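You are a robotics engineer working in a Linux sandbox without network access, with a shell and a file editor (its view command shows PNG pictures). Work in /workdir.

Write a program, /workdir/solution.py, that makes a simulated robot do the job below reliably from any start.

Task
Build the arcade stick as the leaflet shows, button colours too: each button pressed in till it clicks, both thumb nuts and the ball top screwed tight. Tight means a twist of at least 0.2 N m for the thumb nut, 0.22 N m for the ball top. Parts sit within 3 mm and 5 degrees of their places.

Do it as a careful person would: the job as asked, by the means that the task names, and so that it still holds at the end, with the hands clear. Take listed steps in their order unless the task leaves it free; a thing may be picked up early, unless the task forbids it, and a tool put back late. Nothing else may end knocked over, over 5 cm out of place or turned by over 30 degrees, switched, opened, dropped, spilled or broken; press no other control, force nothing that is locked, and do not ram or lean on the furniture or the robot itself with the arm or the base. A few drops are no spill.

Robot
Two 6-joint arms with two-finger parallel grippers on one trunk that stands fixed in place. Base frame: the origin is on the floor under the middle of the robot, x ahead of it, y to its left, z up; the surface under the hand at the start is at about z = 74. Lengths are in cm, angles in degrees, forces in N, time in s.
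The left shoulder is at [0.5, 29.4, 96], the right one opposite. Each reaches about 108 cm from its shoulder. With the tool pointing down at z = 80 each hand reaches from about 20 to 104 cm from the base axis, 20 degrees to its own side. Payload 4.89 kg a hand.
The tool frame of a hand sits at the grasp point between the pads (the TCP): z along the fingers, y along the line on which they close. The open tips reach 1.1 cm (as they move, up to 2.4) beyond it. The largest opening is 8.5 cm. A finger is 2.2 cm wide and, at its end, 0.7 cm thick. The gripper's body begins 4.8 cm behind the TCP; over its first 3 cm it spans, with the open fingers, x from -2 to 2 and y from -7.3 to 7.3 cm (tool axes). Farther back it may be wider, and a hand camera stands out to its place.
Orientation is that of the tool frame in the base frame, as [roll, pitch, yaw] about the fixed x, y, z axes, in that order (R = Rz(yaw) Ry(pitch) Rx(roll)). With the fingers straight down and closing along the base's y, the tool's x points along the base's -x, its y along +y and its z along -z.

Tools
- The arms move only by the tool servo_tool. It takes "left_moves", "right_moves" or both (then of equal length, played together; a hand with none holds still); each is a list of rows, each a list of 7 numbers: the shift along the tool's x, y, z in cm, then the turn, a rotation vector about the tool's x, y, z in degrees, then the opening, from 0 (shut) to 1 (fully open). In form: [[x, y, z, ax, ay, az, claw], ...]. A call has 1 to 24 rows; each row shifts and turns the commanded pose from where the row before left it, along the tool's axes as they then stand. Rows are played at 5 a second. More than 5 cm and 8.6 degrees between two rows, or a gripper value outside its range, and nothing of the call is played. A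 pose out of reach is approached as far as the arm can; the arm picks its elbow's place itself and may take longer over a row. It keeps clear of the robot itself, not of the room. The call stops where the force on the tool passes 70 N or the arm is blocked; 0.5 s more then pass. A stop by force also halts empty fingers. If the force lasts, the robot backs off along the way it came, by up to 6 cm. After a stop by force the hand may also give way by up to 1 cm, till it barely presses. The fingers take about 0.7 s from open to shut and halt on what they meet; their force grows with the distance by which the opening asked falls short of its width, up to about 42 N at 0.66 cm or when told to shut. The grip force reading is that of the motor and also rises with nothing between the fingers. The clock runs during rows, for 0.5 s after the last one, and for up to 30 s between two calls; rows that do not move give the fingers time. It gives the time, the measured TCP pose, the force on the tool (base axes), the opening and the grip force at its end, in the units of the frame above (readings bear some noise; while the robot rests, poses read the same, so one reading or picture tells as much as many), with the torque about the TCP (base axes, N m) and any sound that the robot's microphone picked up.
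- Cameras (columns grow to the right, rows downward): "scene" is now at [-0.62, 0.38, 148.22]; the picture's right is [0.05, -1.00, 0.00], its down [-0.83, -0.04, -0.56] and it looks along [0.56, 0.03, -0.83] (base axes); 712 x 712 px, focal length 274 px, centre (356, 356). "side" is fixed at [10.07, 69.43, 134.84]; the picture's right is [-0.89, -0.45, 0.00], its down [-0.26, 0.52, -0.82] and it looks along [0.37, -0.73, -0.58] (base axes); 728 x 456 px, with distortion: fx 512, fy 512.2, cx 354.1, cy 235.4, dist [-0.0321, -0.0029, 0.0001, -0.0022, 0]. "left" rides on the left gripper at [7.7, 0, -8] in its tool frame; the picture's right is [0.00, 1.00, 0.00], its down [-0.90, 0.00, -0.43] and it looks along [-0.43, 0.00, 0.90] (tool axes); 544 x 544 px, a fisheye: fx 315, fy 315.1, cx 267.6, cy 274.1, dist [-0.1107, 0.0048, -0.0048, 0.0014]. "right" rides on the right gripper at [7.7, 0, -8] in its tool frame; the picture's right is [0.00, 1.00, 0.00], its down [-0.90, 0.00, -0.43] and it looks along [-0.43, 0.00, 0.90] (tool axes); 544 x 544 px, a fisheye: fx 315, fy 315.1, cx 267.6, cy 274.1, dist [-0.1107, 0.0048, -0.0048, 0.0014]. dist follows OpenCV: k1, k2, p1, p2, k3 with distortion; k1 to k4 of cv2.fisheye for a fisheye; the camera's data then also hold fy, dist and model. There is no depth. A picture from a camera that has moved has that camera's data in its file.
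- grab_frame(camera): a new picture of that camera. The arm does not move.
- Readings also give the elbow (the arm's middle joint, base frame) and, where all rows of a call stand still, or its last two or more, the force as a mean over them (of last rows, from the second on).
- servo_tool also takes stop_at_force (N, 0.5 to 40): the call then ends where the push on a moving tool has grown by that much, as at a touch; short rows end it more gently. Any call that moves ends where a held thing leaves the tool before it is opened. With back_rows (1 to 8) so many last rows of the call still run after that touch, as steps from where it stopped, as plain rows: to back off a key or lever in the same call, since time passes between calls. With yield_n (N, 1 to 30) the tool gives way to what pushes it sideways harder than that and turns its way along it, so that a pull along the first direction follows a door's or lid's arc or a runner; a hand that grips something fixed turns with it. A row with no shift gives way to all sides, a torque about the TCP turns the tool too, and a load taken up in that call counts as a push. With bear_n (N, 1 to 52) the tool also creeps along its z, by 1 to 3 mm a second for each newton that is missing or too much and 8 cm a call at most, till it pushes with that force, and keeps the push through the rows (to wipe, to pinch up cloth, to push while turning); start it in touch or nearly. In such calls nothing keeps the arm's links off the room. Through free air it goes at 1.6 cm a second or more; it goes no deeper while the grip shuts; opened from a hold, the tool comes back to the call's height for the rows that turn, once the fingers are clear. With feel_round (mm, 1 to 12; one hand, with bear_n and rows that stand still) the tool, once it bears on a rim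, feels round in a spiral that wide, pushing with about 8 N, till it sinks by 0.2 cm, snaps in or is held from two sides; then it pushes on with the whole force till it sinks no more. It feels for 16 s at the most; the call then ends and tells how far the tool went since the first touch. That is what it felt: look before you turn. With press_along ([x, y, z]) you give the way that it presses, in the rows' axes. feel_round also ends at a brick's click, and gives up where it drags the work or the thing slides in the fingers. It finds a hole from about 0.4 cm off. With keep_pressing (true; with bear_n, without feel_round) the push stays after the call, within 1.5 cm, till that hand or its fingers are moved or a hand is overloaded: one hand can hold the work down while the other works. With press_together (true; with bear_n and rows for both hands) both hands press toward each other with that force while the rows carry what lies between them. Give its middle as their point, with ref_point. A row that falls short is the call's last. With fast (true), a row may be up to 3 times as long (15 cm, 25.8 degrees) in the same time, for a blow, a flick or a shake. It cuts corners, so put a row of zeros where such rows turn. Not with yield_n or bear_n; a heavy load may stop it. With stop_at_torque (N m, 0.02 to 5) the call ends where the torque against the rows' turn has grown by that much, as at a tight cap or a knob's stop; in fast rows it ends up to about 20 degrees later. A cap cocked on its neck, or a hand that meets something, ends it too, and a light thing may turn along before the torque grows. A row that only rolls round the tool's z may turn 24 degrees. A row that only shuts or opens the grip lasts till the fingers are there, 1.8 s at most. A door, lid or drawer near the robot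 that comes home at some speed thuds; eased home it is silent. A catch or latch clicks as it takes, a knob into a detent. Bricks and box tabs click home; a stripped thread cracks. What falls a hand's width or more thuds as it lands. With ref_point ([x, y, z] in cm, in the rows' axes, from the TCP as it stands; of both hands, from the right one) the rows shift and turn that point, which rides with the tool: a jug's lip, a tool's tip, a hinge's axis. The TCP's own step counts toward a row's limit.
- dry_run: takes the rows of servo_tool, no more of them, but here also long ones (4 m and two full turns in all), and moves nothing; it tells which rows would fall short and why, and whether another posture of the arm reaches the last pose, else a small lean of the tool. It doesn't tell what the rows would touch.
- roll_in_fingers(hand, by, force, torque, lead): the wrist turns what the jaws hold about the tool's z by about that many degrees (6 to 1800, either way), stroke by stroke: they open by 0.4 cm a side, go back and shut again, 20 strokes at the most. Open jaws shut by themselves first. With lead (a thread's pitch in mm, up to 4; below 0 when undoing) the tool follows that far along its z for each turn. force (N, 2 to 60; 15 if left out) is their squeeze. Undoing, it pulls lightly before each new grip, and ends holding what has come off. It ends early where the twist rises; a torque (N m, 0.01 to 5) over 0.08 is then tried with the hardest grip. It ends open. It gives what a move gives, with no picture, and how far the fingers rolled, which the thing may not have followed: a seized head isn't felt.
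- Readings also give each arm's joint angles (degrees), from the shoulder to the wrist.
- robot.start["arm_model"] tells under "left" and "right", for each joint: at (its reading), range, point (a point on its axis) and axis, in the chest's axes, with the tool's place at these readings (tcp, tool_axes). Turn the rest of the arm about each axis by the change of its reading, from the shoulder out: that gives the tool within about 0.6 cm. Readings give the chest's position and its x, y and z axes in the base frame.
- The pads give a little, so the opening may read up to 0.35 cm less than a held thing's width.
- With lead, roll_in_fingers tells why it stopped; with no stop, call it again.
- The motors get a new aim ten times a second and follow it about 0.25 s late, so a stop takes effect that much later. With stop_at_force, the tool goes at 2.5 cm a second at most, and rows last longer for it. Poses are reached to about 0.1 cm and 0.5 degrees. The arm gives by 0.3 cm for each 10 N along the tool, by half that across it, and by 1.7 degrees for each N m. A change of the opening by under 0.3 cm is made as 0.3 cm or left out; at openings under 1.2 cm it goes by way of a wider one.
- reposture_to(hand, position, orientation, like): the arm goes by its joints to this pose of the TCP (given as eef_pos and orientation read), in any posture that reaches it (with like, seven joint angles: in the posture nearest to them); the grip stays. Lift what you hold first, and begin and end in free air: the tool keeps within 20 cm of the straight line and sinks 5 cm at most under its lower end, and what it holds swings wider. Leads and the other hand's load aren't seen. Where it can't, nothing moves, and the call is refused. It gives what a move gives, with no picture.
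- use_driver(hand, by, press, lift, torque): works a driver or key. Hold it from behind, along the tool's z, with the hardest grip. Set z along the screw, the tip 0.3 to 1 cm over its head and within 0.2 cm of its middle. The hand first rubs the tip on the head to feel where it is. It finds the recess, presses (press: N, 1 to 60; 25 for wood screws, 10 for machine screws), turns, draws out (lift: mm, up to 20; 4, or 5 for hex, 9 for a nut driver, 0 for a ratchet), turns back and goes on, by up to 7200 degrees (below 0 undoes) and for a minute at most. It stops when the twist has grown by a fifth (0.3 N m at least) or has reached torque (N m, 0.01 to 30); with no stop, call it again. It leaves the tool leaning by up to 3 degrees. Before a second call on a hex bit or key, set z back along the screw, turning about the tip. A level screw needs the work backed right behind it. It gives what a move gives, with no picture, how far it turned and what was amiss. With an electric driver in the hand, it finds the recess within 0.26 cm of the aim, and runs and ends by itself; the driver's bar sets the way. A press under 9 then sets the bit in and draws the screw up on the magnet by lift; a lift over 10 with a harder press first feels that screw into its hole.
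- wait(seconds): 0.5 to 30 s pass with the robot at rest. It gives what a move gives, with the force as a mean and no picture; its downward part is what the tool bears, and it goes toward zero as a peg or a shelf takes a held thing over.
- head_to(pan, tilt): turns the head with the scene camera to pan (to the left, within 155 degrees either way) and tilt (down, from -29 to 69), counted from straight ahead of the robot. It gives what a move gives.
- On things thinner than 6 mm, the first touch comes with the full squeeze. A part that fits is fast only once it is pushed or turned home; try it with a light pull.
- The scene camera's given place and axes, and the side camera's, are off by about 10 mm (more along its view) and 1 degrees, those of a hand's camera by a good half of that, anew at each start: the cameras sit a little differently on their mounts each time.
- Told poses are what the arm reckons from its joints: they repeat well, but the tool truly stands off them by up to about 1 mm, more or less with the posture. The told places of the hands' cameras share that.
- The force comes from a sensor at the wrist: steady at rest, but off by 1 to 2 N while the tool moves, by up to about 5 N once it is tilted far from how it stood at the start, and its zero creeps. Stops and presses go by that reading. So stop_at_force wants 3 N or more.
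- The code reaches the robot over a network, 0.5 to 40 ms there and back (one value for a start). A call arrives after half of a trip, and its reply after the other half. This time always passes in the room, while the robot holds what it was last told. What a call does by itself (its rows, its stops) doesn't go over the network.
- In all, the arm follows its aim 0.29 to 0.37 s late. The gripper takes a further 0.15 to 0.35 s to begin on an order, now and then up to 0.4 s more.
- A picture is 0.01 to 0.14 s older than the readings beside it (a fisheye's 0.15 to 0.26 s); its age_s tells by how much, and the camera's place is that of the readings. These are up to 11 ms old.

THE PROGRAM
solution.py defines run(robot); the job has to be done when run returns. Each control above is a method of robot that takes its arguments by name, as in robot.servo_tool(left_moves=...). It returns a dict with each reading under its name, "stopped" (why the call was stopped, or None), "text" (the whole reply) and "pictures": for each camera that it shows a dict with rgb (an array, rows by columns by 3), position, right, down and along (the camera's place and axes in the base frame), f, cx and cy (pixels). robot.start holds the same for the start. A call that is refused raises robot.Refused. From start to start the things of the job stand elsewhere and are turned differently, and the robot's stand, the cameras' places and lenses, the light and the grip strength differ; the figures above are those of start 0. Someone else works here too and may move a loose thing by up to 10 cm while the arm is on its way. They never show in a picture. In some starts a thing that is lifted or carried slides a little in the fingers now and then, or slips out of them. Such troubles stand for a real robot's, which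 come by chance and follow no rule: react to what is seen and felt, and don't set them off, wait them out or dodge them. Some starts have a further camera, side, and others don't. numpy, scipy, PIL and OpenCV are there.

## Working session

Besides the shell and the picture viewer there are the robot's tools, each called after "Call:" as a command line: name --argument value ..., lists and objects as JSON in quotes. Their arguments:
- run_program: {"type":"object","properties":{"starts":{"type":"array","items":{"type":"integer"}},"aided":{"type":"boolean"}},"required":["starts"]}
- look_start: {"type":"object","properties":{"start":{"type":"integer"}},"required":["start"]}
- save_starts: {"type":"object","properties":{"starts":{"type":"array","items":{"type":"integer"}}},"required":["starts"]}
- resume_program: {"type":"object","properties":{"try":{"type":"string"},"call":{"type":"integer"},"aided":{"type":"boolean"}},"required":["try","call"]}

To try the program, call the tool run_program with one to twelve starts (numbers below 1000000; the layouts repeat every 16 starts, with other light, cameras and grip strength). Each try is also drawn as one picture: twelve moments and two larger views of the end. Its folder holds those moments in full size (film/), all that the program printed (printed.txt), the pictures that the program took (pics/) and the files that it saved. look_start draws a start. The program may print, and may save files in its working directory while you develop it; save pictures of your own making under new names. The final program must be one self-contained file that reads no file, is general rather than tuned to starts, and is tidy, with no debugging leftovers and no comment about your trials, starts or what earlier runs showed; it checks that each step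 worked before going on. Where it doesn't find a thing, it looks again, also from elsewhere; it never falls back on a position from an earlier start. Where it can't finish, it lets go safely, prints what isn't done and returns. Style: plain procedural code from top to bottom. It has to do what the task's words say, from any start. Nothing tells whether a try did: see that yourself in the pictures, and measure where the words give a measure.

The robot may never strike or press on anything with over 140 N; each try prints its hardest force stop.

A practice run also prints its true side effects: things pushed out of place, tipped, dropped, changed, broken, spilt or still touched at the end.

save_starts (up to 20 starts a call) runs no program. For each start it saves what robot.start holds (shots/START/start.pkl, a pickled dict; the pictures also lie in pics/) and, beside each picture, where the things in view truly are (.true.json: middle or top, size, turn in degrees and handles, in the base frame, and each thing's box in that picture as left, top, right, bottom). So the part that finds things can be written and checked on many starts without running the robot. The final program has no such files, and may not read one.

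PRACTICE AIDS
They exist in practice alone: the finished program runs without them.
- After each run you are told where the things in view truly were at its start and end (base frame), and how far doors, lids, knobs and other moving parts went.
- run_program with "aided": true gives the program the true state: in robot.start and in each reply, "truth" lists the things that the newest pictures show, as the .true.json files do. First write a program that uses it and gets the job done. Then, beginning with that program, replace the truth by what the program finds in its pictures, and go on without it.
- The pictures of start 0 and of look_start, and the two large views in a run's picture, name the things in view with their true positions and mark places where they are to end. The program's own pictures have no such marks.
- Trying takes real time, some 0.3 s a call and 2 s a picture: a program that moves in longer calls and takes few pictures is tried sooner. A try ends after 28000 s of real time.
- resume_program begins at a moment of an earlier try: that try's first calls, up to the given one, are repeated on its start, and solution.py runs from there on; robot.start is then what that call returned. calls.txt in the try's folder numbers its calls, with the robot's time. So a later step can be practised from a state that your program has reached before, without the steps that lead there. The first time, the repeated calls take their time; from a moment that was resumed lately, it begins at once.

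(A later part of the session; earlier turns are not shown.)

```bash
    for _ in range(len(places) + 4):
        if not places:
            break
        over = np.array([*places.pop(0), arm.tray + height])
        travel(arm, pose(over, tool_rotation(yaw)), over[2], gap=FULL_GAP)
        view = look(arm)
        part = find_flat(view, shape, on_level(view, view.centre, arm.tray + shape.height), 6 + 0.7 * height)
        if part and level_distance(part.pos, over) < 0.5 * height - 2:
            return part
        if part:
            places.insert(0, part.pos[:2])
    require(False, f"the {shape.name} was not found")


E
cat > src/60_handle.py <<'E'
# ---------------------------------------------------------------- taking, carrying, putting down

LEAN_DOWN, LEAN_UP = -30, 60                  # the pitches between which the hand clears the tray


def grip_option(tool, cost=0.0, **more):
    return SimpleNamespace(pos=tool.pos, rot=tool.rot, cost=cost, **more)


def choose_grip(arm, bench, options, width):
    """The grip and the opening that keep the hand clearest of everything else."""
    points = obstacles(arm, bench)

    def merit(choice):
        tool, gap = choice
        turn = abs(yaw_and_lean(arm, tool)[0] - natural_yaw(arm, tool.pos))
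        clear = room(points, tool, gap)
        return min(clear, 0.7) - 1.5 * (clear < 0.05) - 3 * (turn > 160) - turn / 600 - tool.cost + 0.4 * gap

    return max(((tool, width + extra) for tool in options for extra in (1.4, 0.7)), key=merit)


def grasp(arm, bench, shape, part, tool, gap, width, hang):
    """Lowers the open fingers round the part and shuts them. hang is how far the part or the
    fingers reach below the TCP."""
    travel(arm, at_height(tool, max(arm.tray + CRUISE - 1, tool.pos[2] + 5)), arm.tray + CRUISE - 1, gap=gap)
    if feel_down(arm, tool.pos[2], 5, 0.5) > tool.pos[2] + 0.35:
        tips = [point_of(tool_pose(arm), x, side * (gap / 2 + 0.4), tip_reach(gap)) for x in (-1, 0, 1) for side in (-1, 1)]
        bench.snags = np.vstack([bench.snags, tips])
        require(False, f"a finger met something beside the {shape.name}")
    shut = set_gap(arm, 0)
    require(abs(shut - width) < 0.4, f"the fingers did not shut on the {shape.name}")
    bench.snags = np.empty((0, 3))
    grip = compose(inverse(tool_pose(arm)), part)
    arm.held = SimpleNamespace(pos=grip.pos, rot=grip.rot, shape=shape, width=shut, gap=gap, hang=hang, home=arm.aim)


def carry(arm, bench, target):
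    """Takes the held part to a tool pose, just over whatever is on the way."""
    points, way = obstacles(arm, bench), np.linspace(arm.aim.pos, target.pos, 25)
    spread = 14 if arm.held.shape is PANEL else 5.5
    below = points[(level_distance(points[:, None], way).min(1) < spread) & (points[:, 2] < arm.tray + 9.5)]
    travel(arm, target, below[:, 2].max(initial=arm.tray + 2) + 0.9 + arm.held.hang, step=3.0)


def release(arm, gap):
    """Opens the fingers and lifts the hand straight off."""
    arm.held = None
    set_gap(arm, gap)
    move(arm, at_height(arm.aim, max(arm.tray + CRUISE, arm.aim.pos[2] + 4)))


def put_down(arm, bench):
    """Sets the held part down at its home."""
    home = arm.held.home
    carry(arm, bench, at_height(home, home.pos[2] + 1.5))
    feel_down(arm, home.pos[2] - 0.9, 3, 0.2)
    bench.hints = [compose(tool_pose(arm), arm.held).pos]
    release(arm, arm.held.gap)


def grip_at(part, rot, depth, floor):
    """The tool pose with the finger tips this far beyond the part's middle, but over the floor."""
    tip = tip_reach(2 * part.shape.radius)
    tool = pose(part.pos - (tip - depth) * rot[:, 2], rot)
    corners = [point_of(tool, x, y * (part.shape.radius + 1.3), tip) for x in (-1.12, 1.12) for y in (-1, 1)]
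    return at_height(tool, tool.pos[2] + max(0, floor - min(corner[2] for corner in corners)))


def work_spot(arm, bench):
    """A free place on the tray before the case, where the hand can lean both ways along its front."""
    points, yaw = obstacles(arm, bench), facing(bench) + 90
    spots = [point_of(bench.case, x, y, -CASE_HEIGHT) for y in (-16, -17.5, -14.5) for x in range(-12, 12, 2)]

    def merit(spot):
        tools = [pose(spot + 1.4 * UP - 2 * rot[:, 2], rot) for rot in (tool_rotation(yaw, p) for p in (LEAN_DOWN, 0, LEAN_UP))]
        return min([1.2, level_distance(points, spot).min() - 3] + [room(points, tool, 4.8) for tool in tools])

    return max(spots, key=merit), yaw


def resting_pose(part, grip, rot, spot):
    """The tool pose, turned as rot, in which the part that it holds rests at the spot."""
    held = compose(inverse(grip), part)
    middle = spot + resting_height(part.shape, (rot @ held.rot)[:, 2]) * UP
    return pose(middle - rot @ held.pos, rot)


def stand_up(arm, bench, part):
    """Takes a tilted or lying part to the work spot and turns it toward upright on the way. Where
    the hand has no room to lean, the part is only laid there, ready for the next turn."""
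    spot, spot_yaw = work_spot(arm, bench)
    axis, tilt = part.rot[:, 2], tilt_of(part)
    floor = max(part.ground, arm.tray if tilt < 55 else 0) + 0.12
    options = []
    if tilt < 24:
        for yaw in range(0, 360, 15):
            rot = rotation(swing(UP, axis)) @ tool_rotation(yaw)
            options.append(grip_option(grip_at(part, rot, max(part.shape.depth, 0.2), floor), end=tool_rotation(spot_yaw)))
    else:
        turn = min(90, tilt if tilt < 105 else tilt - 90)
        for side in (1, -1):
            yaw, end_yaw = heading(-side * axis), spot_yaw + 90 * (side - 1)
            first = min(0, max(LEAN_DOWN, 50 - turn)) if side > 0 else 0
            for pitch, end, cost in [(first, first + side * turn, 0.0), (0, 0, 1.0 if tilt > 45 else 0.3)]:
                if LEAN_DOWN <= end <= LEAN_UP:
                    grip = grip_at(part, tool_rotation(yaw, pitch), 0.45 if end > 45 else 0.7, floor)
                    options.append(grip_option(grip, cost, end=tool_rotation(spot_yaw if end else end_yaw, end)))
    width = 2 * part.shape.radius
    tool, gap = choose_grip(arm, bench, options, width)
    grasp(arm, bench, part.shape, part, tool, gap, width, 4.3)
    arm.held.home = resting_pose(part, tool_pose(arm), tool.end, spot)
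    put_down(arm, bench)


def fetch_round(arm, bench, shape, colour):
    """Finds the part, stands it up if need be, and takes it upright."""
    for _ in range(5):
        part = find_round(arm, bench, shape, colour)
        if tilt_of(part) < 1:
            break
        stand_up(arm, bench, part)
    require(tilt_of(part) < 1, f"the {shape.name} would not stand up")
    floor = min(part.ground, arm.tray) + (-0.1 if shape is WASHER else 0.15)
    options = [grip_option(grip_at(part, tool_rotation(yaw), shape.depth, floor)) for yaw in range(0, 360, 10)]
    tool, gap = choose_grip(arm, bench, options, 2 * shape.radius)
    hang = max(tool.pos[2] - part.pos[2] + shape.half, tip_reach(2 * shape.radius))
    grasp(arm, bench, shape, part, tool, gap, 2 * shape.radius, hang)
    arm.held.pos[1] = 0
    if part.ground < arm.tray - 0.3 or over_case(bench, part.pos):
        spot, yaw = work_spot(arm, bench)
        arm.held.home = resting_pose(part, tool_pose(arm), tool_rotation(yaw), spot)


def held_over(arm, frame):
    """The tool pose that brings the held part into this pose."""
    return compose(frame, inverse(arm.held))


def insert(arm, goal, enough, force, spiral):
    """Lowers the held part to the goal. If it stops above enough, the hand feels for the way in.
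    Both are heights of the part. Returns the height that it reached."""
    drop = -(arm.aim.rot @ arm.held.pos)[2]
    height = feel_down(arm, goal + drop, 3, 0.2) - drop
    if height > enough:
        height = press(arm, force, feel_round=spiral) - drop
    require(height < enough, f"the {arm.held.shape.name} did not go in")
    return height


E
cat > src/70_steps.py <<'E'
# ---------------------------------------------------------------- the steps of the leaflet

def level_pose(fit, z):
    return pose([fit.pos[0], fit.pos[1], z], spin(heading(fit.rot[:, 0])))


def get_bearings(arm, bench):
    """Finds the panel and the case, and calibrates the hand's camera on the panel."""
    places = [(52, 26), (52, 4), (52, -20), (68, 16), (38, 16)]
    bench.panel = calibrate(arm, find_in_view(arm, PANEL, places, HIGH, 0))
    arm.tray = bench.panel.pos[2] - PANEL_ON_RAILS
    case = find_in_view(arm, CASE, places[1:] + places[:1], HIGH, 0)
    case = find_in_view(arm, CASE, [case.pos], CRUISE + 4, heading(case.rot[:, 1]))
    bench.case = level_pose(case, arm.tray + CASE_HEIGHT)


def see_case(arm, bench, view):
    fit = fit_flat([view], CASE, bench.case, [0.3, 0.3, 0.08, 0.2, 0.2, 1], covered=[(f.place, 4) for f in bench.fitted[2:]])
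    if fit.support < 0.45:
        fit = find_flat(view, CASE, bench.case.pos, 11, heading(bench.case.rot[:, 0]) + np.arange(-30, 31, 3))
    require(fit, "the case is not where it was")
    bench.case = level_pose(fit, fit.pos[2])


def see_held_flat(arm, view):
    """Measures how the flat part sits in the fingers."""
    shape, expected = arm.held.shape, compose(view.tool, arm.held)
    if shape is PANEL:
        fit = find_flat(view, PANEL, expected.pos, 1.5, heading(expected.rot[:, 0]) + np.arange(-10, 11, 2))
    else:
        fit = fit_flat([view], shape, expected, [0.2, 0.2, 0.1, 1.5, 1.5, 1], (10, 6, 4, 3, 2, 2))
    require(fit and fit.support > 0.5 and tilt_of(fit) < 12, f"the {shape.name} has shifted in the fingers")
    grip = compose(inverse(view.tool), fit)
    arm.held.pos, arm.held.rot = grip.pos, grip.rot


def mount_in_case(arm, bench, shape):
    """Step 2: the lever unit into its frame, or the board onto its pins."""
    if shape is LEVER:
        place, seat, start, width, tips = LEVER_PLACE, -1.05, (-9, -16), 5.3, -0.85
        grips = [(0, turn) for turn in (0, 90, 180, 270)]
    else:
        place, seat, start, width, tips = BOARD_PLACE, -3.33, (2, -16), 3.6, 0.0
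        grips = [(shift, turn) for shift in (0, -0.8, 0.8, -1.6, 1.6) for turn in (0, 180)]
    places = bench.hints + [point_of(bench.case, x, y) for x, y in [start] + SURVEYS[1][::-1]]
    bench.hints = []
    part = find_in_view(arm, shape, places, CRUISE + 1, facing(bench))
    views = look_closely(arm, bench, part.pos)
    part = fit_flat(views, shape, part, [0.4, 0.4, 0.3, 3, 3, 3])
    require(part.support > shape.least - 0.1, f"the {shape.name} has been moved")
    bench.blobs = [b for b in bench.blobs if np.any(np.abs(seen_from(part, b.pos)[:2]) > shape.size + 0.7)]
    if tilt_of(part) < 3:
        part = level_pose(part, part.pos[2])
    options = [grip_option(compose(part, pose([shift, 0, tips + tip_reach(width)], tool_rotation(turn))), abs(shift) / 8)
               for shift, turn in grips]
    tool, gap = choose_grip(arm, bench, options, width)
    grasp(arm, bench, shape, part, tool, gap, width, tips + tip_reach(width) + shape.height)
    turn = wrap(facing(bench) - heading(-tool.rot[:, 0]) + heading(part.rot[:, 0]) - heading(bench.case.rot[:, 0]))

    def seated(lift):
        return compose(bench.case, pose([*place, seat + lift], spin(90 * round(turn / 90) if shape is LEVER else 0)))

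    carry(arm, bench, held_over(arm, seated(2.2)))
    for lift in (2.2, 1.4):
        view = look(arm)
        see_case(arm, bench, view)
        see_held_flat(arm, view)
        move(arm, held_over(arm, seated(lift - 0.2)))
    insert(arm, seated(-0.3).pos[2], seated(0.25).pos[2], 8, 2.5)
    press(arm, 10)
    release(arm, width + 1.0)
    move(arm, at_height(arm.aim, arm.tray + CRUISE + 0.5), gap=FULL_GAP)
    view = look(arm)
    see_case(arm, bench, view)
    fit = fit_flat([view], shape, seated(0), [0.3, 0.3, 0.2, 2, 2, 2])
    require(fit.support > 0.6 and np.linalg.norm(fit.pos - seated(0).pos) < 0.3, f"the {shape.name} is not seated")
    if shape is LEVER:
        bench.shaft = seen_from(bench.case, fit.pos)[:2]
        bench.fitted.append(SimpleNamespace(place=LEVER_PLACE, radius=0.7, top=3.7, colour=None))


def mount_panel(arm, bench):
    """Step 3. The fingers go into two of its holes and pinch what lies between them."""
    grips = [pose([2, 0.7, 1.15], tool_rotation(turn)) for turn in (100.4, -79.6)]

    def seated(lift):
        return pose(bench.case.pos + (PANEL_THICKNESS + lift) * UP, bench.case.rot)

    def turn_needed(grip):
        tools = [compose(frame, grip) for frame in (bench.panel, bench.case)]
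        return max(abs(yaw_and_lean(arm, tool)[0] - natural_yaw(arm, tool.pos)) for tool in tools)

    grip = min(grips, key=turn_needed)
    travel(arm, compose(seated(6), grip), arm.tray + CRUISE, gap=FULL_GAP)
    see_case(arm, bench, look(arm))
    places = [compose(bench.panel, grip).pos] + [point_of(bench.case, x, y) for x, y in SURVEYS[1][::-1]]
    bench.panel = find_in_view(arm, PANEL, places, CRUISE, heading(-compose(bench.panel, grip).rot[:, 0]))
    grasp(arm, bench, PANEL, bench.panel, compose(bench.panel, grip), 7.0, 4.85, 2.2)
    move(arm, at_height(arm.aim, arm.aim.pos[2] + 3), step=1.5)
    rails = bench.panel
    see_held_flat(arm, look(arm))
    arm.held.home = held_over(arm, rails)
    carry(arm, bench, held_over(arm, seated(5)))
    for lift in (2.4, 1.9):
        see_held_flat(arm, look(arm))
        move(arm, held_over(arm, seated(lift)), step=1.5)
    insert(arm, seated(-0.3).pos[2], seated(0.25).pos[2], 8, 2)
    press(arm, 8)
    see_held_flat(arm, look(arm))
    panel = compose(tool_pose(arm), arm.held)
    require(abs(panel.pos[2] - seated(0).pos[2]) < 0.25 and tilt_of(panel) < 1.2, "the top panel is not down on the case")
    release(arm, 6.8)
    bench.panel, bench.closed, bench.hints = level_pose(panel, panel.pos[2]), True, []


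def take_over(arm, bench):
    """The second arm calibrates its camera on the closed case and surveys the loose parts."""
    travel(arm, pose(bench.panel.pos + 14 * UP, tool_rotation(facing(bench))), arm.tray + HIGH, gap=FULL_GAP)
    panel = calibrate(arm, bench.panel)
    require(tilt_of(panel) < 1.2, "the top panel is not level")
    arm.tray = panel.pos[2] - PANEL_THICKNESS - CASE_HEIGHT
    set_panel(bench, panel)
    survey(arm, bench, SURVEYS[0])


def set_panel(bench, fit):
    bench.panel = level_pose(fit, fit.pos[2])
    bench.case = level_pose(fit, fit.pos[2] - PANEL_THICKNESS)


def see_panel(arm, bench, views):
    covered = [(thing.place, thing.radius + 0.1) for thing in bench.fitted]
    start = level_pose(bench.panel, arm.tray + CASE_HEIGHT + PANEL_THICKNESS)
    fit = fit_flat(views, PANEL, start, [0.3, 0.3, 0.08, 0.2, 0.2, 1], covered=covered)
    if fit.support < 0.5:
        fit = find_flat(views[0], PANEL, start.pos, 11, heading(start.rot[:, 0]) + np.arange(-30, 31, 3), covered)
    require(fit, "the case is not where it was")
    set_panel(bench, fit)


def see_on_panel(arm, bench, shape, place, height):
    """Looks at an upright part that should have its middle this high over a place of the panel."""
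    views = look_closely(arm, bench, point_of(bench.panel, *place))
    see_panel(arm, bench, views)
    fit = fit_edges(views, round_edges(shape), pose(point_of(bench.panel, *place, height), np.eye(3)),
                    [0.2, 0.2, 0.02 if shape is SHAFT else 0.2, 0, 0, 0], (5, 4, 3, 2, 2), 6)
    fit.pos = seen_from(bench.panel, fit.pos)
    return fit


def line_up(arm, bench, place, height):
    """Brings the held round part exactly over a place of the panel, its middle at this height.
    One picture shows both, so the errors of the arm and of the camera cancel."""
    held, rot = arm.held, tool_rotation(facing(bench))
    carry(arm, bench, pose(point_of(bench.panel, *place, height + 0.8) - rot @ held.pos, rot))
    view = look(arm)
    see_panel(arm, bench, [view])
    expected = pose(compose(view.tool, held).pos, np.eye(3))
    fit = fit_edges([view], round_edges(held.shape), expected, [0.2, 0.2, 0.08, 4, 4, 0], (9, 6, 4, 3, 2, 2), 5)
    if fit.support > 0.42:
        require(tilt_of(fit) < 6 and np.linalg.norm(fit.pos - expected.pos) < 0.45,
                f"the {held.shape.name} sits askew in the fingers")
        held.pos = seen_from(view.tool, fit.pos)
    move(arm, pose(point_of(bench.panel, *place, height) - arm.aim.rot @ held.pos, arm.aim.rot))


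def screw_on(arm, bench, shape, colour, place, caught, home, torque):
    """Sets a threaded part on its stud and turns it tight. caught and home are the heights of its
    middle over the panel when it sits on the stud's tip and when it is screwed down."""
    fetch_round(arm, bench, shape, colour)
    line_up(arm, bench, place, caught + 0.9)
    level = bench.panel.pos[2]
    insert(arm, level + caught - 0.4, level + caught + 0.2, 6, 2)
    press(arm, 6)
    arm.held = None
    for _ in range(5):
        arm.reply = arm.robot.roll_in_fingers(hand=arm.side, by=1800, force=15, torque=torque, lead=1.0)
        arm.aim = tool_pose(arm)
        arm.claw = reading(arm, "finger_gap") / FULL_GAP
        if "stopped:" in arm.reply["text"]:
            break
    tight = "torque asked for" in arm.reply["text"]
    bench.hints = [arm.aim.pos]
    release(arm, 2 * shape.radius + 1.2)
    require(tight, f"the {shape.name} did not get tight")
    move(arm, pose(arm.aim.pos, tool_rotation(facing(bench))))
    top = point_of(bench.panel, *place, home + shape.profile[-1, 0])
    off = touch_height(arm, top, 1.0) - top[2]
    move(arm, at_height(arm.aim, arm.aim.pos[2] + 3))
    require(abs(off) < 0.25, f"the {shape.name} is not screwed home")
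    bench.hints = []
    bench.fitted.append(SimpleNamespace(place=place, radius=shape.radius, top=top[2] - level, colour=colour))


def mount_button(arm, bench, colour, place):
    """Steps 5 to 7: starts the button in its hole, lets it drop and presses it till it clicks."""
    shape, home = (BIG_BUTTON, -0.62) if HOLE_RADIUS[colour] > 1.3 else (SMALL_BUTTON, -0.5)
    fetch_round(arm, bench, shape, colour)
    line_up(arm, bench, place, shape.half + 0.9)
    level = bench.panel.pos[2]
    insert(arm, level + shape.half - 0.55, level + shape.half - 0.4, 8, 3)
    arm.held = None
    set_gap(arm, 2 * shape.radius + 0.8)
    top = point_of(bench.panel, *place, home + shape.profile[-1, 0])
    bench.hints = [top]
    move(arm, at_height(arm.aim, top[2] + tip_reach(0) + 2.2))
    off = touch_height(arm, top, 1.6) - top[2]
    require(-0.3 < off < 1.5, "the button is not in its hole")
    for force in (14, 28, 40):
        off = press(arm, force) - tip_reach(0) - top[2]
        if "snap" in arm.reply["text"] or "click" in arm.reply["text"]:
            break
    move(arm, at_height(arm.aim, arm.aim.pos[2] + 3))
    require(abs(off) < 0.2, "the button did not click in")
    bench.hints = []
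    bench.fitted.append(SimpleNamespace(place=place, radius=shape.radius, top=top[2] - level, colour=colour))


def mount_sleeve(arm, bench):
    """Step 8."""
    shaft = see_on_panel(arm, bench, SHAFT, bench.shaft, 1.85)
    if shaft.support > SHAFT.least:
        bench.shaft = shaft.pos[:2]
    fetch_round(arm, bench, SLEEVE, "black")
    line_up(arm, bench, bench.shaft, 5.7)
    level = bench.panel.pos[2]
    insert(arm, level + 1.1, level + 3.0, 6, 2)
    release(arm, 2.6)
    sleeve = see_on_panel(arm, bench, SLEEVE, bench.shaft, 1.1)
    require(sleeve.support > 0.35 and abs(sleeve.pos[2] - 1.1) < 0.3, "the sleeve is not down on the shaft")


def mount_washer(arm, bench):
    """Step 9."""
    sleeve = see_on_panel(arm, bench, SLEEVE, bench.shaft, 1.1)
    place = sleeve.pos[:2] if sleeve.support > 0.35 else bench.shaft
    fetch_round(arm, bench, WASHER, "black")
    line_up(arm, bench, place, 4.3)
    level = bench.panel.pos[2]
    insert(arm, level + 0.65, level + 1.8, 4, 1.5)
    release(arm, 4.9)
    washer = see_on_panel(arm, bench, WASHER, place, 0.1)
    require(washer.support > 0.45 and washer.pos[2] < 0.35, "the washer is not down on the panel")
    bench.fitted.append(SimpleNamespace(place=LEVER_PLACE, radius=WASHER.radius, top=0.2, colour="black"))


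E
cat > src/90_run.py <<'E'
def park(arm):
    side = 1 if arm.side == "left" else -1
    place = np.array([46, 56 * side, max(arm.aim.pos[2], arm.tray + HIGH)])
    travel(arm, pose(place, tool_rotation(0)), place[2], gap=FULL_GAP)


def recover(arm, bench):
    """Puts back what the hand holds, or else opens it a little and lifts it."""
    try:
        if arm.held:
            put_down(arm, bench)
        elif arm.aim.pos[2] < arm.tray + CRUISE - 0.5:
            release(arm, min(FULL_GAP, max(arm.claw * FULL_GAP, reading(arm, "finger_gap") + 0.7)))
    except (RuntimeError, arm.robot.Refused) as trouble:
        print(f"While clearing the hand: {trouble}")


def run(robot):
    left, right, bench = new_arm(robot, "left"), new_arm(robot, "right"), new_bench()
    steps = [("clear the way", right, lambda arm, _: park(arm), ()),
             ("find the case and the top panel", left, get_bearings, ()),
             ("lever unit", left, mount_in_case, (LEVER,)),
             ("encoder board", left, mount_in_case, (BOARD,)),
             ("top panel", left, mount_panel, ()),
             ("clear the way", left, lambda arm, _: park(arm), ()),
             ("find the small parts", right, take_over, ())]
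    steps += [("thumb nut", right, screw_on, (NUT, "yellow", stud, 1.3, 0.7, 0.28)) for stud in STUDS]
    steps += [(f"{colour} button", right, mount_button, (colour, place)) for colour, place in BUTTONS]
    steps += [("shaft sleeve", right, mount_sleeve, ()),
              ("dust washer", right, mount_washer, ()),
              ("ball top", right, lambda arm, _: screw_on(arm, bench, BALL, "red", bench.shaft, 5.0, 4.3, 0.3), ()),
              ("clear the way", right, lambda arm, _: park(arm), ())]
    for number, (name, arm, step, details) in enumerate(steps):
        for _ in range(5):
            try:
                step(arm, bench, *details)
                break
            except (RuntimeError, robot.Refused) as trouble:
                print(f"{name}: {trouble}")
                recover(arm, bench)
        else:
            print("Not done:", ", ".join(later[0] for later in steps[number:]))
            return
    print("The arcade stick is built.")
E
./mk.sh && wc -l solution.py && python3 -m pyflakes solution.py 2>&1 | head
```

```text
1437 solution.py
python3.13: No module named pyflakes
```

```bash
cd /workdir && cat mk.sh && wc -l src/*.py && cat src/10_base.py src/20_motion.py src/30_camera.py
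```

```text
#!/bin/sh
# usage: mk.sh [extra.py]  -> lib.py (no hooks) and solution.py (with hooks)
cat src/[1-8]*.py > lib.py
if [ -n "$1" ]; then cat lib.py $1 src/dev_hooks.py > solution.py; else cat src/[1-9]*.py src/dev_hooks.py > solution.py; fi
python3 -m py_compile solution.py
  113 src/10_base.py
  143 src/20_motion.py
  213 src/30_camera.py
   80 src/35_flat.py
   47 src/40_blobs.py
  129 src/45_round.py
  212 src/50_bench.py
  150 src/60_handle.py
  246 src/70_steps.py
   44 src/90_run.py
   60 src/dev_hooks.py
 1437 total
"""Builds the arcade stick of the leaflet. Lengths are in cm, angles in degrees, forces in N."""
from types import SimpleNamespace

import cv2
import numpy as np
from scipy.optimize import least_squares
from scipy.spatial.transform import Rotation

# ---------------------------------------------------------------- the robot

UP = np.array([0.0, 0.0, 1.0])
DOWN = np.diag([-1.0, 1.0, -1.0])             # tool frame with the fingers straight down
CAMERA_PLACE = np.array([7.7, 0.0, -8.0])     # hand camera, in the tool frame
CAMERA_LOOK = np.array([-0.432, 0.0, 0.902])
FULL_GAP = 8.5
TABLE_HEIGHT = 74.0
HIGH = 30.0                                   # a TCP this far over the tray clears the leaflet too
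CRUISE = 12.0                                 # one this far over it clears the kit

# ---------------------------------------------------------------- the kit
# Panel and case share one frame: x to the right, y to the back, z = 0 on the upper face or rim.

TRAY_THICKNESS = 0.6
PANEL_THICKNESS = 0.4
PANEL_ON_RAILS = 2.2                          # its upper face over the tray, as delivered
CASE_HEIGHT = 4.7
CASE_HALF = (12.5, 8.0)
LEVER_PLACE = (-7.5, -0.5)
BOARD_PLACE = (4.0, 0.0)
STUDS = [(-10.8, -6.3), (10.8, 6.3)]
PANEL_WEB = (0.1, -1.25)                      # solid panel near its middle
BUTTONS = [("white", (-3.0, 5.7)), ("black", (0.5, 5.7)), ("white", (4.0, 5.7)),
           ("blue", (-1.8, 0.0)), ("red", (2.0, 1.4)), ("yellow", (5.8, 1.4)), ("green", (9.6, 0.6)),
           ("blue", (-1.8, -3.9)), ("red", (2.0, -2.5)), ("yellow", (5.8, -2.5)), ("green", (9.6, -3.3))]
HOLE_RADIUS = {"white": 1.2, "black": 1.2, "blue": 1.5, "red": 1.5, "yellow": 1.5, "green": 1.5}


# ---------------------------------------------------------------- geometry

def rotation(vector):
    return Rotation.from_rotvec(vector, degrees=True).as_matrix()


def rotation_vector(matrix):
    return Rotation.from_matrix(matrix).as_rotvec(degrees=True)


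def spin(yaw):
    return rotation([0, 0, yaw])


def unit(v):
    return v / (np.linalg.norm(v, axis=-1, keepdims=True) + 1e-12)


def wrap(angle, period=360):
    return (angle + period / 2) % period - period / 2


def heading(v):
    return np.degrees(np.arctan2(v[1], v[0]))


def angle_between(a, b):
    return np.degrees(np.arccos(np.clip(unit(a) @ unit(b), -1, 1)))


def swing(a, b):
    """The shortest rotation that takes direction a to direction b, as a rotation vector."""
    axis = np.cross(a, b)
    if np.linalg.norm(axis) < 1e-9:
        axis = np.cross(a, [0.6, 0.8, 0.0])
    return unit(axis) * angle_between(a, b)


def pose(pos, rot):
    return SimpleNamespace(pos=np.array(pos, float), rot=np.array(rot, float))


def point_of(frame, x, y, z=0.0):
    return frame.pos + frame.rot @ [x, y, z]


def seen_from(frame, points):
    return (points - frame.pos) @ frame.rot


def level_distance(a, b):
    return np.linalg.norm((np.asarray(a) - b)[..., :2], axis=-1)


def tilt_of(frame):
    return angle_between(frame.rot[:, 2], UP)


def compose(a, b):
    return pose(a.pos + a.rot @ b.pos, a.rot @ b.rot)


def inverse(a):
    return pose(-a.rot.T @ a.pos, a.rot.T)


def tool_rotation(yaw, pitch=0.0):
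    """Fingers down at this yaw; a positive pitch swings the hand's camera side upward."""
    return spin(yaw) @ rotation([0, pitch, 0]) @ DOWN


def tip_reach(gap):
    """How far the finger tips stand beyond the TCP."""
    return float(np.interp(gap, [1.7, 3.45, 5.13, 6.84, 8.5], [2.42, 2.33, 2.08, 1.7, 1.1]))


# ---------------------------------------------------------------- moving an arm

def require(condition, trouble):
    """Ends the present try at a step if something is amiss."""
    if not condition:
        raise RuntimeError(trouble)


def new_arm(robot, side):
    joint = robot.start["arm_model"][side]["point"][0]
    arm = SimpleNamespace(robot=robot, side=side, base=np.array(joint[:2]), reply=robot.start,
                          claw=1.0, held=None, mount=np.zeros(6), tray=TABLE_HEIGHT + TRAY_THICKNESS)
    arm.aim = tool_pose(arm)
    return arm


def reading(arm, name):
    return arm.reply[f"{arm.side}_{name}"]


def tool_pose(arm):
    rot = Rotation.from_euler("xyz", reading(arm, "orientation"), degrees=True).as_matrix()
    return pose(reading(arm, "eef_pos"), rot)


def natural_yaw(arm, pos):
    """The yaw at which the last joint is in the middle of its range."""
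    away = pos[:2] - arm.base
    offset = np.degrees(np.arcsin(min(1.0, 13.3 / np.linalg.norm(away))))
    return heading(away) + (offset if arm.side == "left" else -offset)


def yaw_and_lean(arm, tool):
    lean = swing(-UP, tool.rot[:, 2])
    yaw = heading(-(rotation(-lean) @ tool.rot)[:, 0])
    middle = natural_yaw(arm, tool.pos)
    return middle + wrap(yaw - middle), lean


def path(arm, start, end, step=4.8):
    """Poses along a straight way, a row apart; the wrist turns the way that keeps it in range."""
    (yaw0, lean0), (yaw1, lean1) = yaw_and_lean(arm, start), yaw_and_lean(arm, end)
    turn = np.hypot(yaw1 - yaw0, np.linalg.norm(lean1 - lean0))
    count = max(1, int(np.ceil(max(np.linalg.norm(end.pos - start.pos) / step, turn / 8.2))))
    return [pose(start.pos + s * (end.pos - start.pos),
                 rotation(lean0 + s * (lean1 - lean0)) @ tool_rotation(yaw0 + s * (yaw1 - yaw0)))
            for s in np.arange(1, count + 1) / count]


def rows_for(start, poses, claw):
    rows = []
    for target in poses:
        step = compose(inverse(start), target)
        rows.append([*step.pos.tolist(), *rotation_vector(step.rot).tolist(), float(claw)])
        start = target
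    return rows


def play(arm, poses, **options):
    """Leads the tool through the poses. Returns False if it was stopped on the way."""
    for first in range(0, len(poses), 24):
        part = poses[first:first + 24]
        rows = rows_for(arm.aim, part, arm.claw)
        arm.reply = arm.robot.servo_tool(**{f"{arm.side}_moves": rows}, **options)
        if arm.reply["stopped"]:
            now = tool_pose(arm)
            nearest = min([arm.aim] + part, key=lambda p: np.linalg.norm(rotation_vector(p.rot.T @ now.rot)))
            arm.aim = pose(now.pos, nearest.rot)
            return False
        arm.aim = part[-1]
    return True


def move(arm, *targets, gap=None, step=4.8):
    """Moves through free air and comes to rest; the last bit is slow, which makes it exact."""
    if gap is not None:
        arm.claw = gap / FULL_GAP
    poses, start = [], arm.aim
    for target in targets:
        *way, end = path(arm, start, target, step)
        back = (way[-1] if way else start).pos - end.pos
        if np.linalg.norm(back) > 0.6:
            way.append(pose(end.pos + 0.3 * unit(back), end.rot))
        poses += way + [end]
        start = end
    arrived = play(arm, poses + [end])
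    now = tool_pose(arm)
    drift = rotation_vector(now.rot @ arm.aim.rot.T)
    arm.aim = pose(now.pos, rotation(drift * (0.4 if np.linalg.norm(drift) < 1 else 1)) @ arm.aim.rot)
    check_grip(arm)
    require(arrived and np.linalg.norm(now.pos - end.pos) < 0.5 and np.linalg.norm(drift) < 2,
            "the hand did not get to its place")


def check_grip(arm):
    held = arm.held
    if held and reading(arm, "finger_gap") < held.width - 0.5:
        arm.held = None
        require(False, f"the {held.shape.name} slipped out of the fingers")


def at_height(tool, z):
    return pose([tool.pos[0], tool.pos[1], z], tool.rot)


def travel(arm, target, height, **options):
    """Goes up to this height at least, across, and down to the target."""
    height = max(height, target.pos[2])
    corners = [at_height(arm.aim, height)] if arm.aim.pos[2] < height - 0.3 else []
    corners += [at_height(target, height)] if target.pos[2] < height - 0.3 else []
    move(arm, *corners, target, **options)


def feel_down(arm, z, force=4, step=0.25):
    """Goes slowly down to z or to a touch, and returns the height of the TCP."""
    play(arm, path(arm, arm.aim, at_height(arm.aim, z), step), stop_at_force=force)
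    check_grip(arm)
    return tool_pose(arm).pos[2]


def press(arm, force, rows=3, **options):
    """Pushes along the fingers with this force and returns the height of the TCP."""
    play(arm, [arm.aim] * rows, bear_n=force, **options)
    arm.aim = pose(tool_pose(arm).pos, arm.aim.rot)
    check_grip(arm)
    return arm.aim.pos[2]


def set_gap(arm, gap):
    arm.claw = gap / FULL_GAP
    play(arm, [arm.aim])
    return reading(arm, "finger_gap")


def touch_height(arm, spot, margin):
    """Feels with the shut finger tips how high the surface near this spot is."""
    tool = pose(spot + tip_reach(0) * UP, arm.aim.rot)
    move(arm, at_height(tool, max(arm.aim.pos[2], tool.pos[2] + margin)), gap=0)
    set_gap(arm, 0)
    move(arm, at_height(tool, tool.pos[2] + margin))
    return feel_down(arm, tool.pos[2] - min(margin, 1.2), 3, 0.2) - tip_reach(0)


# ---------------------------------------------------------------- pictures

def mounted(view, mount):
    """The view with the camera's told place corrected for how it sits on its mount."""
    corrected = SimpleNamespace(**vars(view))
    corrected.pos = view.told.pos + view.told.rot @ mount[:3]
    corrected.rot = view.told.rot @ rotation(mount[3:])
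    return corrected


def look(arm):
    picture = arm.robot.grab_frame(camera=arm.side)["pictures"][arm.side]
    told = pose(picture["position"], np.transpose([picture["right"], picture["down"], picture["along"]]))
    view = SimpleNamespace(rgb=np.asarray(picture["rgb"], np.uint8), told=told, dist=picture["dist"],
                           focal=np.array([picture["f"], picture["fy"]]),
                           centre=np.array([picture["cx"], picture["cy"]]),
                           tool=tool_pose(arm), gap=reading(arm, "finger_gap"))
    return mounted(view, arm.mount)


def viewpoint(target, distance, yaw, pitch=0.0):
    """The tool pose that puts the target in the middle of the hand's picture."""
    rot = tool_rotation(yaw, pitch)
    return pose(target - rot @ (CAMERA_LOOK * distance + CAMERA_PLACE), rot)


def lens(view, theta):
    k, t = view.dist, theta * theta
    return 1 + t * (k[0] + t * (k[1] + t * (k[2] + t * k[3])))


def project(view, points):
    q = (points - view.pos) @ view.rot
    radius = np.hypot(q[..., 0], q[..., 1]) + 1e-9
    theta = np.minimum(np.arctan2(radius, q[..., 2]), 1.3)
    return view.centre + view.focal * q[..., :2] * (theta * lens(view, theta) / radius)[..., None]


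def rays(view, pixels):
    q = (np.asarray(pixels, float) - view.centre) / view.focal
    theta = bent = np.linalg.norm(q, axis=-1)
    for _ in range(10):
        theta = bent / lens(view, theta)
    return np.concatenate([unit(q) * np.sin(theta)[..., None], np.cos(theta)[..., None]], -1) @ view.rot.T


def on_level(view, pixels, z):
    direction = rays(view, pixels)
    return view.pos + direction * ((z - view.pos[2]) / np.minimum(direction[..., 2], -0.05))[..., None]


def in_picture(view, pixels):
    size = np.array(view.rgb.shape[1::-1])
    inside = np.all((pixels > 4) & (pixels < size - 5), axis=-1)
    return inside & (np.linalg.norm((pixels - view.centre) / view.focal, axis=-1) < 0.87)


def sample(image, pixels):
    pixels = pixels.astype(np.float32)
    return cv2.remap(image, pixels[..., 0], pixels[..., 1], cv2.INTER_LINEAR)


def level_grid(centre, half, cell):
    """Points on a level plane; rows run along the base's y, columns along its x."""
    xs, ys = (np.arange(-int(h / cell), int(h / cell) + 1) * cell for h in half)
    return np.stack([*np.meshgrid(xs + centre[0], ys + centre[1]), np.full((len(ys), len(xs)), centre[2])], -1)


# ---------------------------------------------------------------- finding things by their edges
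# An outline is a list of edge points; each row holds the point, the direction in which one
# leaves the face there, the edge's tangent, and whether the face is brighter (1) or darker (-1)
# than what lies beyond, or either (0).

def outline_rows(points, outward, polarity):
    return np.column_stack([points, outward, np.cross(UP, outward), np.full(len(points), polarity)])


def circle(x, y, z, radius, polarity, hole=False):
    a = np.linspace(0, 2 * np.pi, int(14 + 18 * radius), endpoint=False)
    radial = np.column_stack([np.cos(a), np.sin(a), 0 * a])
    return outline_rows([x, y, z] + radius * radial, -radial if hole else radial, polarity)


def rectangle(x, y, z, half_x, half_y, polarity, spacing=0.3):
    sides = []
    for outward, distance, length in [((1, 0), half_x, half_y), ((-1, 0), half_x, half_y),
                                      ((0, 1), half_y, half_x), ((0, -1), half_y, half_x)]:
        outward = np.array([*outward, 0.0])
        along = np.linspace(0.15 - length, length - 0.15, int(2 * length / spacing) + 1)[:, None]
        points = [x, y, z] + distance * outward + along * np.cross(UP, outward)
        sides.append(outline_rows(points, np.tile(outward, (len(points), 1)), polarity))
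    return np.vstack(sides)


def projected_edges(view, edges, frame):
    """The edge points in the picture, their outward normals there, and which of them are in sight."""
    points = edges[:, :3] @ frame.rot.T + frame.pos
    pixels = project(view, points)
    normals = unit(project(view, points + 0.01 * edges[:, 6:9] @ frame.rot.T) - pixels)[:, ::-1] * [1, -1]
    outward = project(view, points + 0.01 * edges[:, 3:6] @ frame.rot.T) - pixels
    normals *= np.where((outward * normals).sum(1) < 0, -1, 1)[:, None]
    return pixels, normals, in_picture(view, pixels) & ~behind_hand(view, points)


def edge_field(image):
    """Edge direction at each pixel as a complex number of twice its angle; weak edges count less."""
    image = cv2.GaussianBlur(image.astype(np.float32), (0, 0), 0.8)
    gx, gy = (cv2.Sobel(image, cv2.CV_32F, *order, scale=1 / 8) for order in ((1, 0), (0, 1)))
    weight = 1 / ((gx ** 2 + gy ** 2).sum(2) + 40)
    real, imaginary = (cv2.GaussianBlur(f.sum(2) * weight, (0, 0), 0.8) for f in (gx ** 2 - gy ** 2, 2 * gx * gy))
    return real + 1j * imaginary


def edge_offsets(view, pixels, normals, polarity, reach):
    """For each pixel, how far along its normal the best step in colour lies, and how high it is."""
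    steps = np.arange(-reach - 1.5, reach + 1.6, 0.5)
    line, image = pixels[:, None] + steps[:, None] * normals[:, None], view.rgb.astype(np.float32)
    profile = np.mean([sample(image, line + normals[:, None, ::-1] * [aside, -aside]) for aside in (-1, 0, 1)], 0)

    def rise(values):
        change = values[:, :-4] - values[:, 4:]
        return np.where(polarity[:, None] == 0, np.sqrt((change ** 2).mean(2)), polarity[:, None] * change.mean(2))

    height = rise(profile)
    score = height if reach > 2 else rise((profile / 255) ** 2.2)     # blur is even only in linear light
    best = score[:, 1:-1].argmax(1) + 1
    rows = np.arange(len(best))
    before, peak, after = score[rows, best - 1], score[rows, best], score[rows, best + 1]
    fine = np.clip(0.5 * (before - after) / np.minimum(before - 2 * peak + after, -1e-9), -1, 1)
    return steps[best + 2] + 0.5 * fine, np.where(peak >= np.maximum(before, after), height[rows, best], 0)


def nudged(frame, change):
    return pose(frame.pos + change[:3], rotation(change[3:]) @ frame.rot)


def fit_edges(views, edges_of, start, spread, reaches, contrast=8):
    """Refines a pose till its edges lie on those of the pictures. spread tells how far each of
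    x, y, z and the three turns may be off. The result's support is the share of edges found."""
    change, stiffness = np.zeros(6), 1 / np.maximum(np.array(spread, float), 1e-3) ** 2
    for reach in reaches:
        frame, matches = nudged(start, change), []
        for view in views:
            edges = edges_of(view, frame)
            pixels, normals, seen = projected_edges(view, edges, frame)
            if seen.any():
                offset, height = edge_offsets(view, pixels[seen], normals[seen], edges[seen, 9], reach)
                goal = (pixels[seen] * normals[seen]).sum(1) + offset
                matches.append((view, edges[seen, :3], normals[seen], goal, height > contrast))
        if not matches:
            return SimpleNamespace(pos=start.pos, rot=start.rot, support=0.0, count=0)

        def misses(trial):
            f = nudged(start, trial)
            return np.concatenate([(project(v, p @ f.rot.T + f.pos) * n).sum(1) - g for v, p, n, g, _ in matches])

        found = np.concatenate([m[4] for m in matches])
        miss = misses(change)
        slopes = np.column_stack([(misses(change + 0.01 * e) - miss) / 0.01 for e in np.eye(6)])
        step, scale = np.zeros(6), max(0.4, reach / 4)
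        for _ in range(6):
            weighted = slopes.T * (found / (1 + ((miss + slopes @ step) / scale) ** 2) / (3 * scale) ** 2)
            step = -np.linalg.solve(weighted @ slopes + np.diag(stiffness), weighted @ miss + stiffness * change)
        change = change + step
    frame = nudged(start, change)
    good = found & (np.abs(misses(change)) < 1.0)
    return SimpleNamespace(pos=frame.pos, rot=frame.rot, support=good.mean(), count=int(good.sum()))


def match_outline(view, outline, centre, half, yaws, cell=0.15, keep=3):
    """Searches a level area for a flat outline. Returns the best poses, the best first."""
    margin = int(np.linalg.norm(outline[:, :2], axis=1).max() / cell) + 1
    grid = level_grid(centre, np.add(half, margin * cell), cell)
    pixels = project(view, grid)
    field = edge_field(sample(view.rgb, pixels)) * in_picture(view, pixels)
    found = []
    for yaw in yaws:
        points, normals = outline[:, :3] @ spin(yaw).T, outline[:, 3:6] @ spin(yaw).T
        cells = tuple((np.round(points[:, 1::-1] / cell).astype(int) + margin).T)
        kernel = np.zeros((2 * margin + 1, 2 * margin + 1), complex)
        np.add.at(kernel, cells, (normals[:, :2] @ [1, 1j]) ** 2)
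        score = sum(cv2.matchTemplate(np.float32(part(field)), np.float32(part(kernel)), cv2.TM_CCORR)
                    for part in (np.real, np.imag))
        _, best, _, (column, row) = cv2.minMaxLoc(score)
        found.append((best, yaw, grid[row + margin, column + margin]))
    poses = []
    for _, yaw, pos in sorted(found, key=lambda f: -f[0]):
        if all(np.linalg.norm(pos - p.pos) > 1.5 or abs(wrap(yaw - heading(p.rot[:, 0]))) > 20 for p in poses):
            poses.append(pose(pos, spin(yaw)))
    return poses[:keep]


def hand_boxes(gap):
    """The hand as boxes in the tool frame, each given by two opposite corners."""
    tip, half = tip_reach(gap), gap / 2
    boxes = []
    for s in (1, -1):
        boxes += [((-1.12, s * half, tip - 2.0), (1.12, s * (half + 0.75), tip)),
                  ((-1.12, s * half, tip - 3.8), (1.12, s * (half + 1.4), tip - 2.0)),
                  ((-1.9, s * max(half - 0.1, 0), tip - 5.6), (1.9, s * (half + 3.2), tip - 3.8)),
                  ((-2.0, s * min(half, 1.0 + half / 2), -6.0), (2.0, s * 7.3, tip - 5.6))]
    return np.array(boxes + [((-2.0, -7.3, -7.8), (2.0, 7.3, -4.8))])


def behind_hand(view, points):
    """Which of the points the hand hides from its own camera."""
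    eye = (view.pos - view.tool.pos) @ view.tool.rot
    sight = (points - view.pos) @ view.tool.rot
    ends = (hand_boxes(view.gap)[:, :, None] - eye) / np.where(np.abs(sight) < 1e-6, 1e-6, sight)
    enter, leave = ends.min(1).max(2), ends.max(1).min(2)
    return ((enter < leave + 0.012) & (enter > 0) & (enter < 1)).any(0)
```

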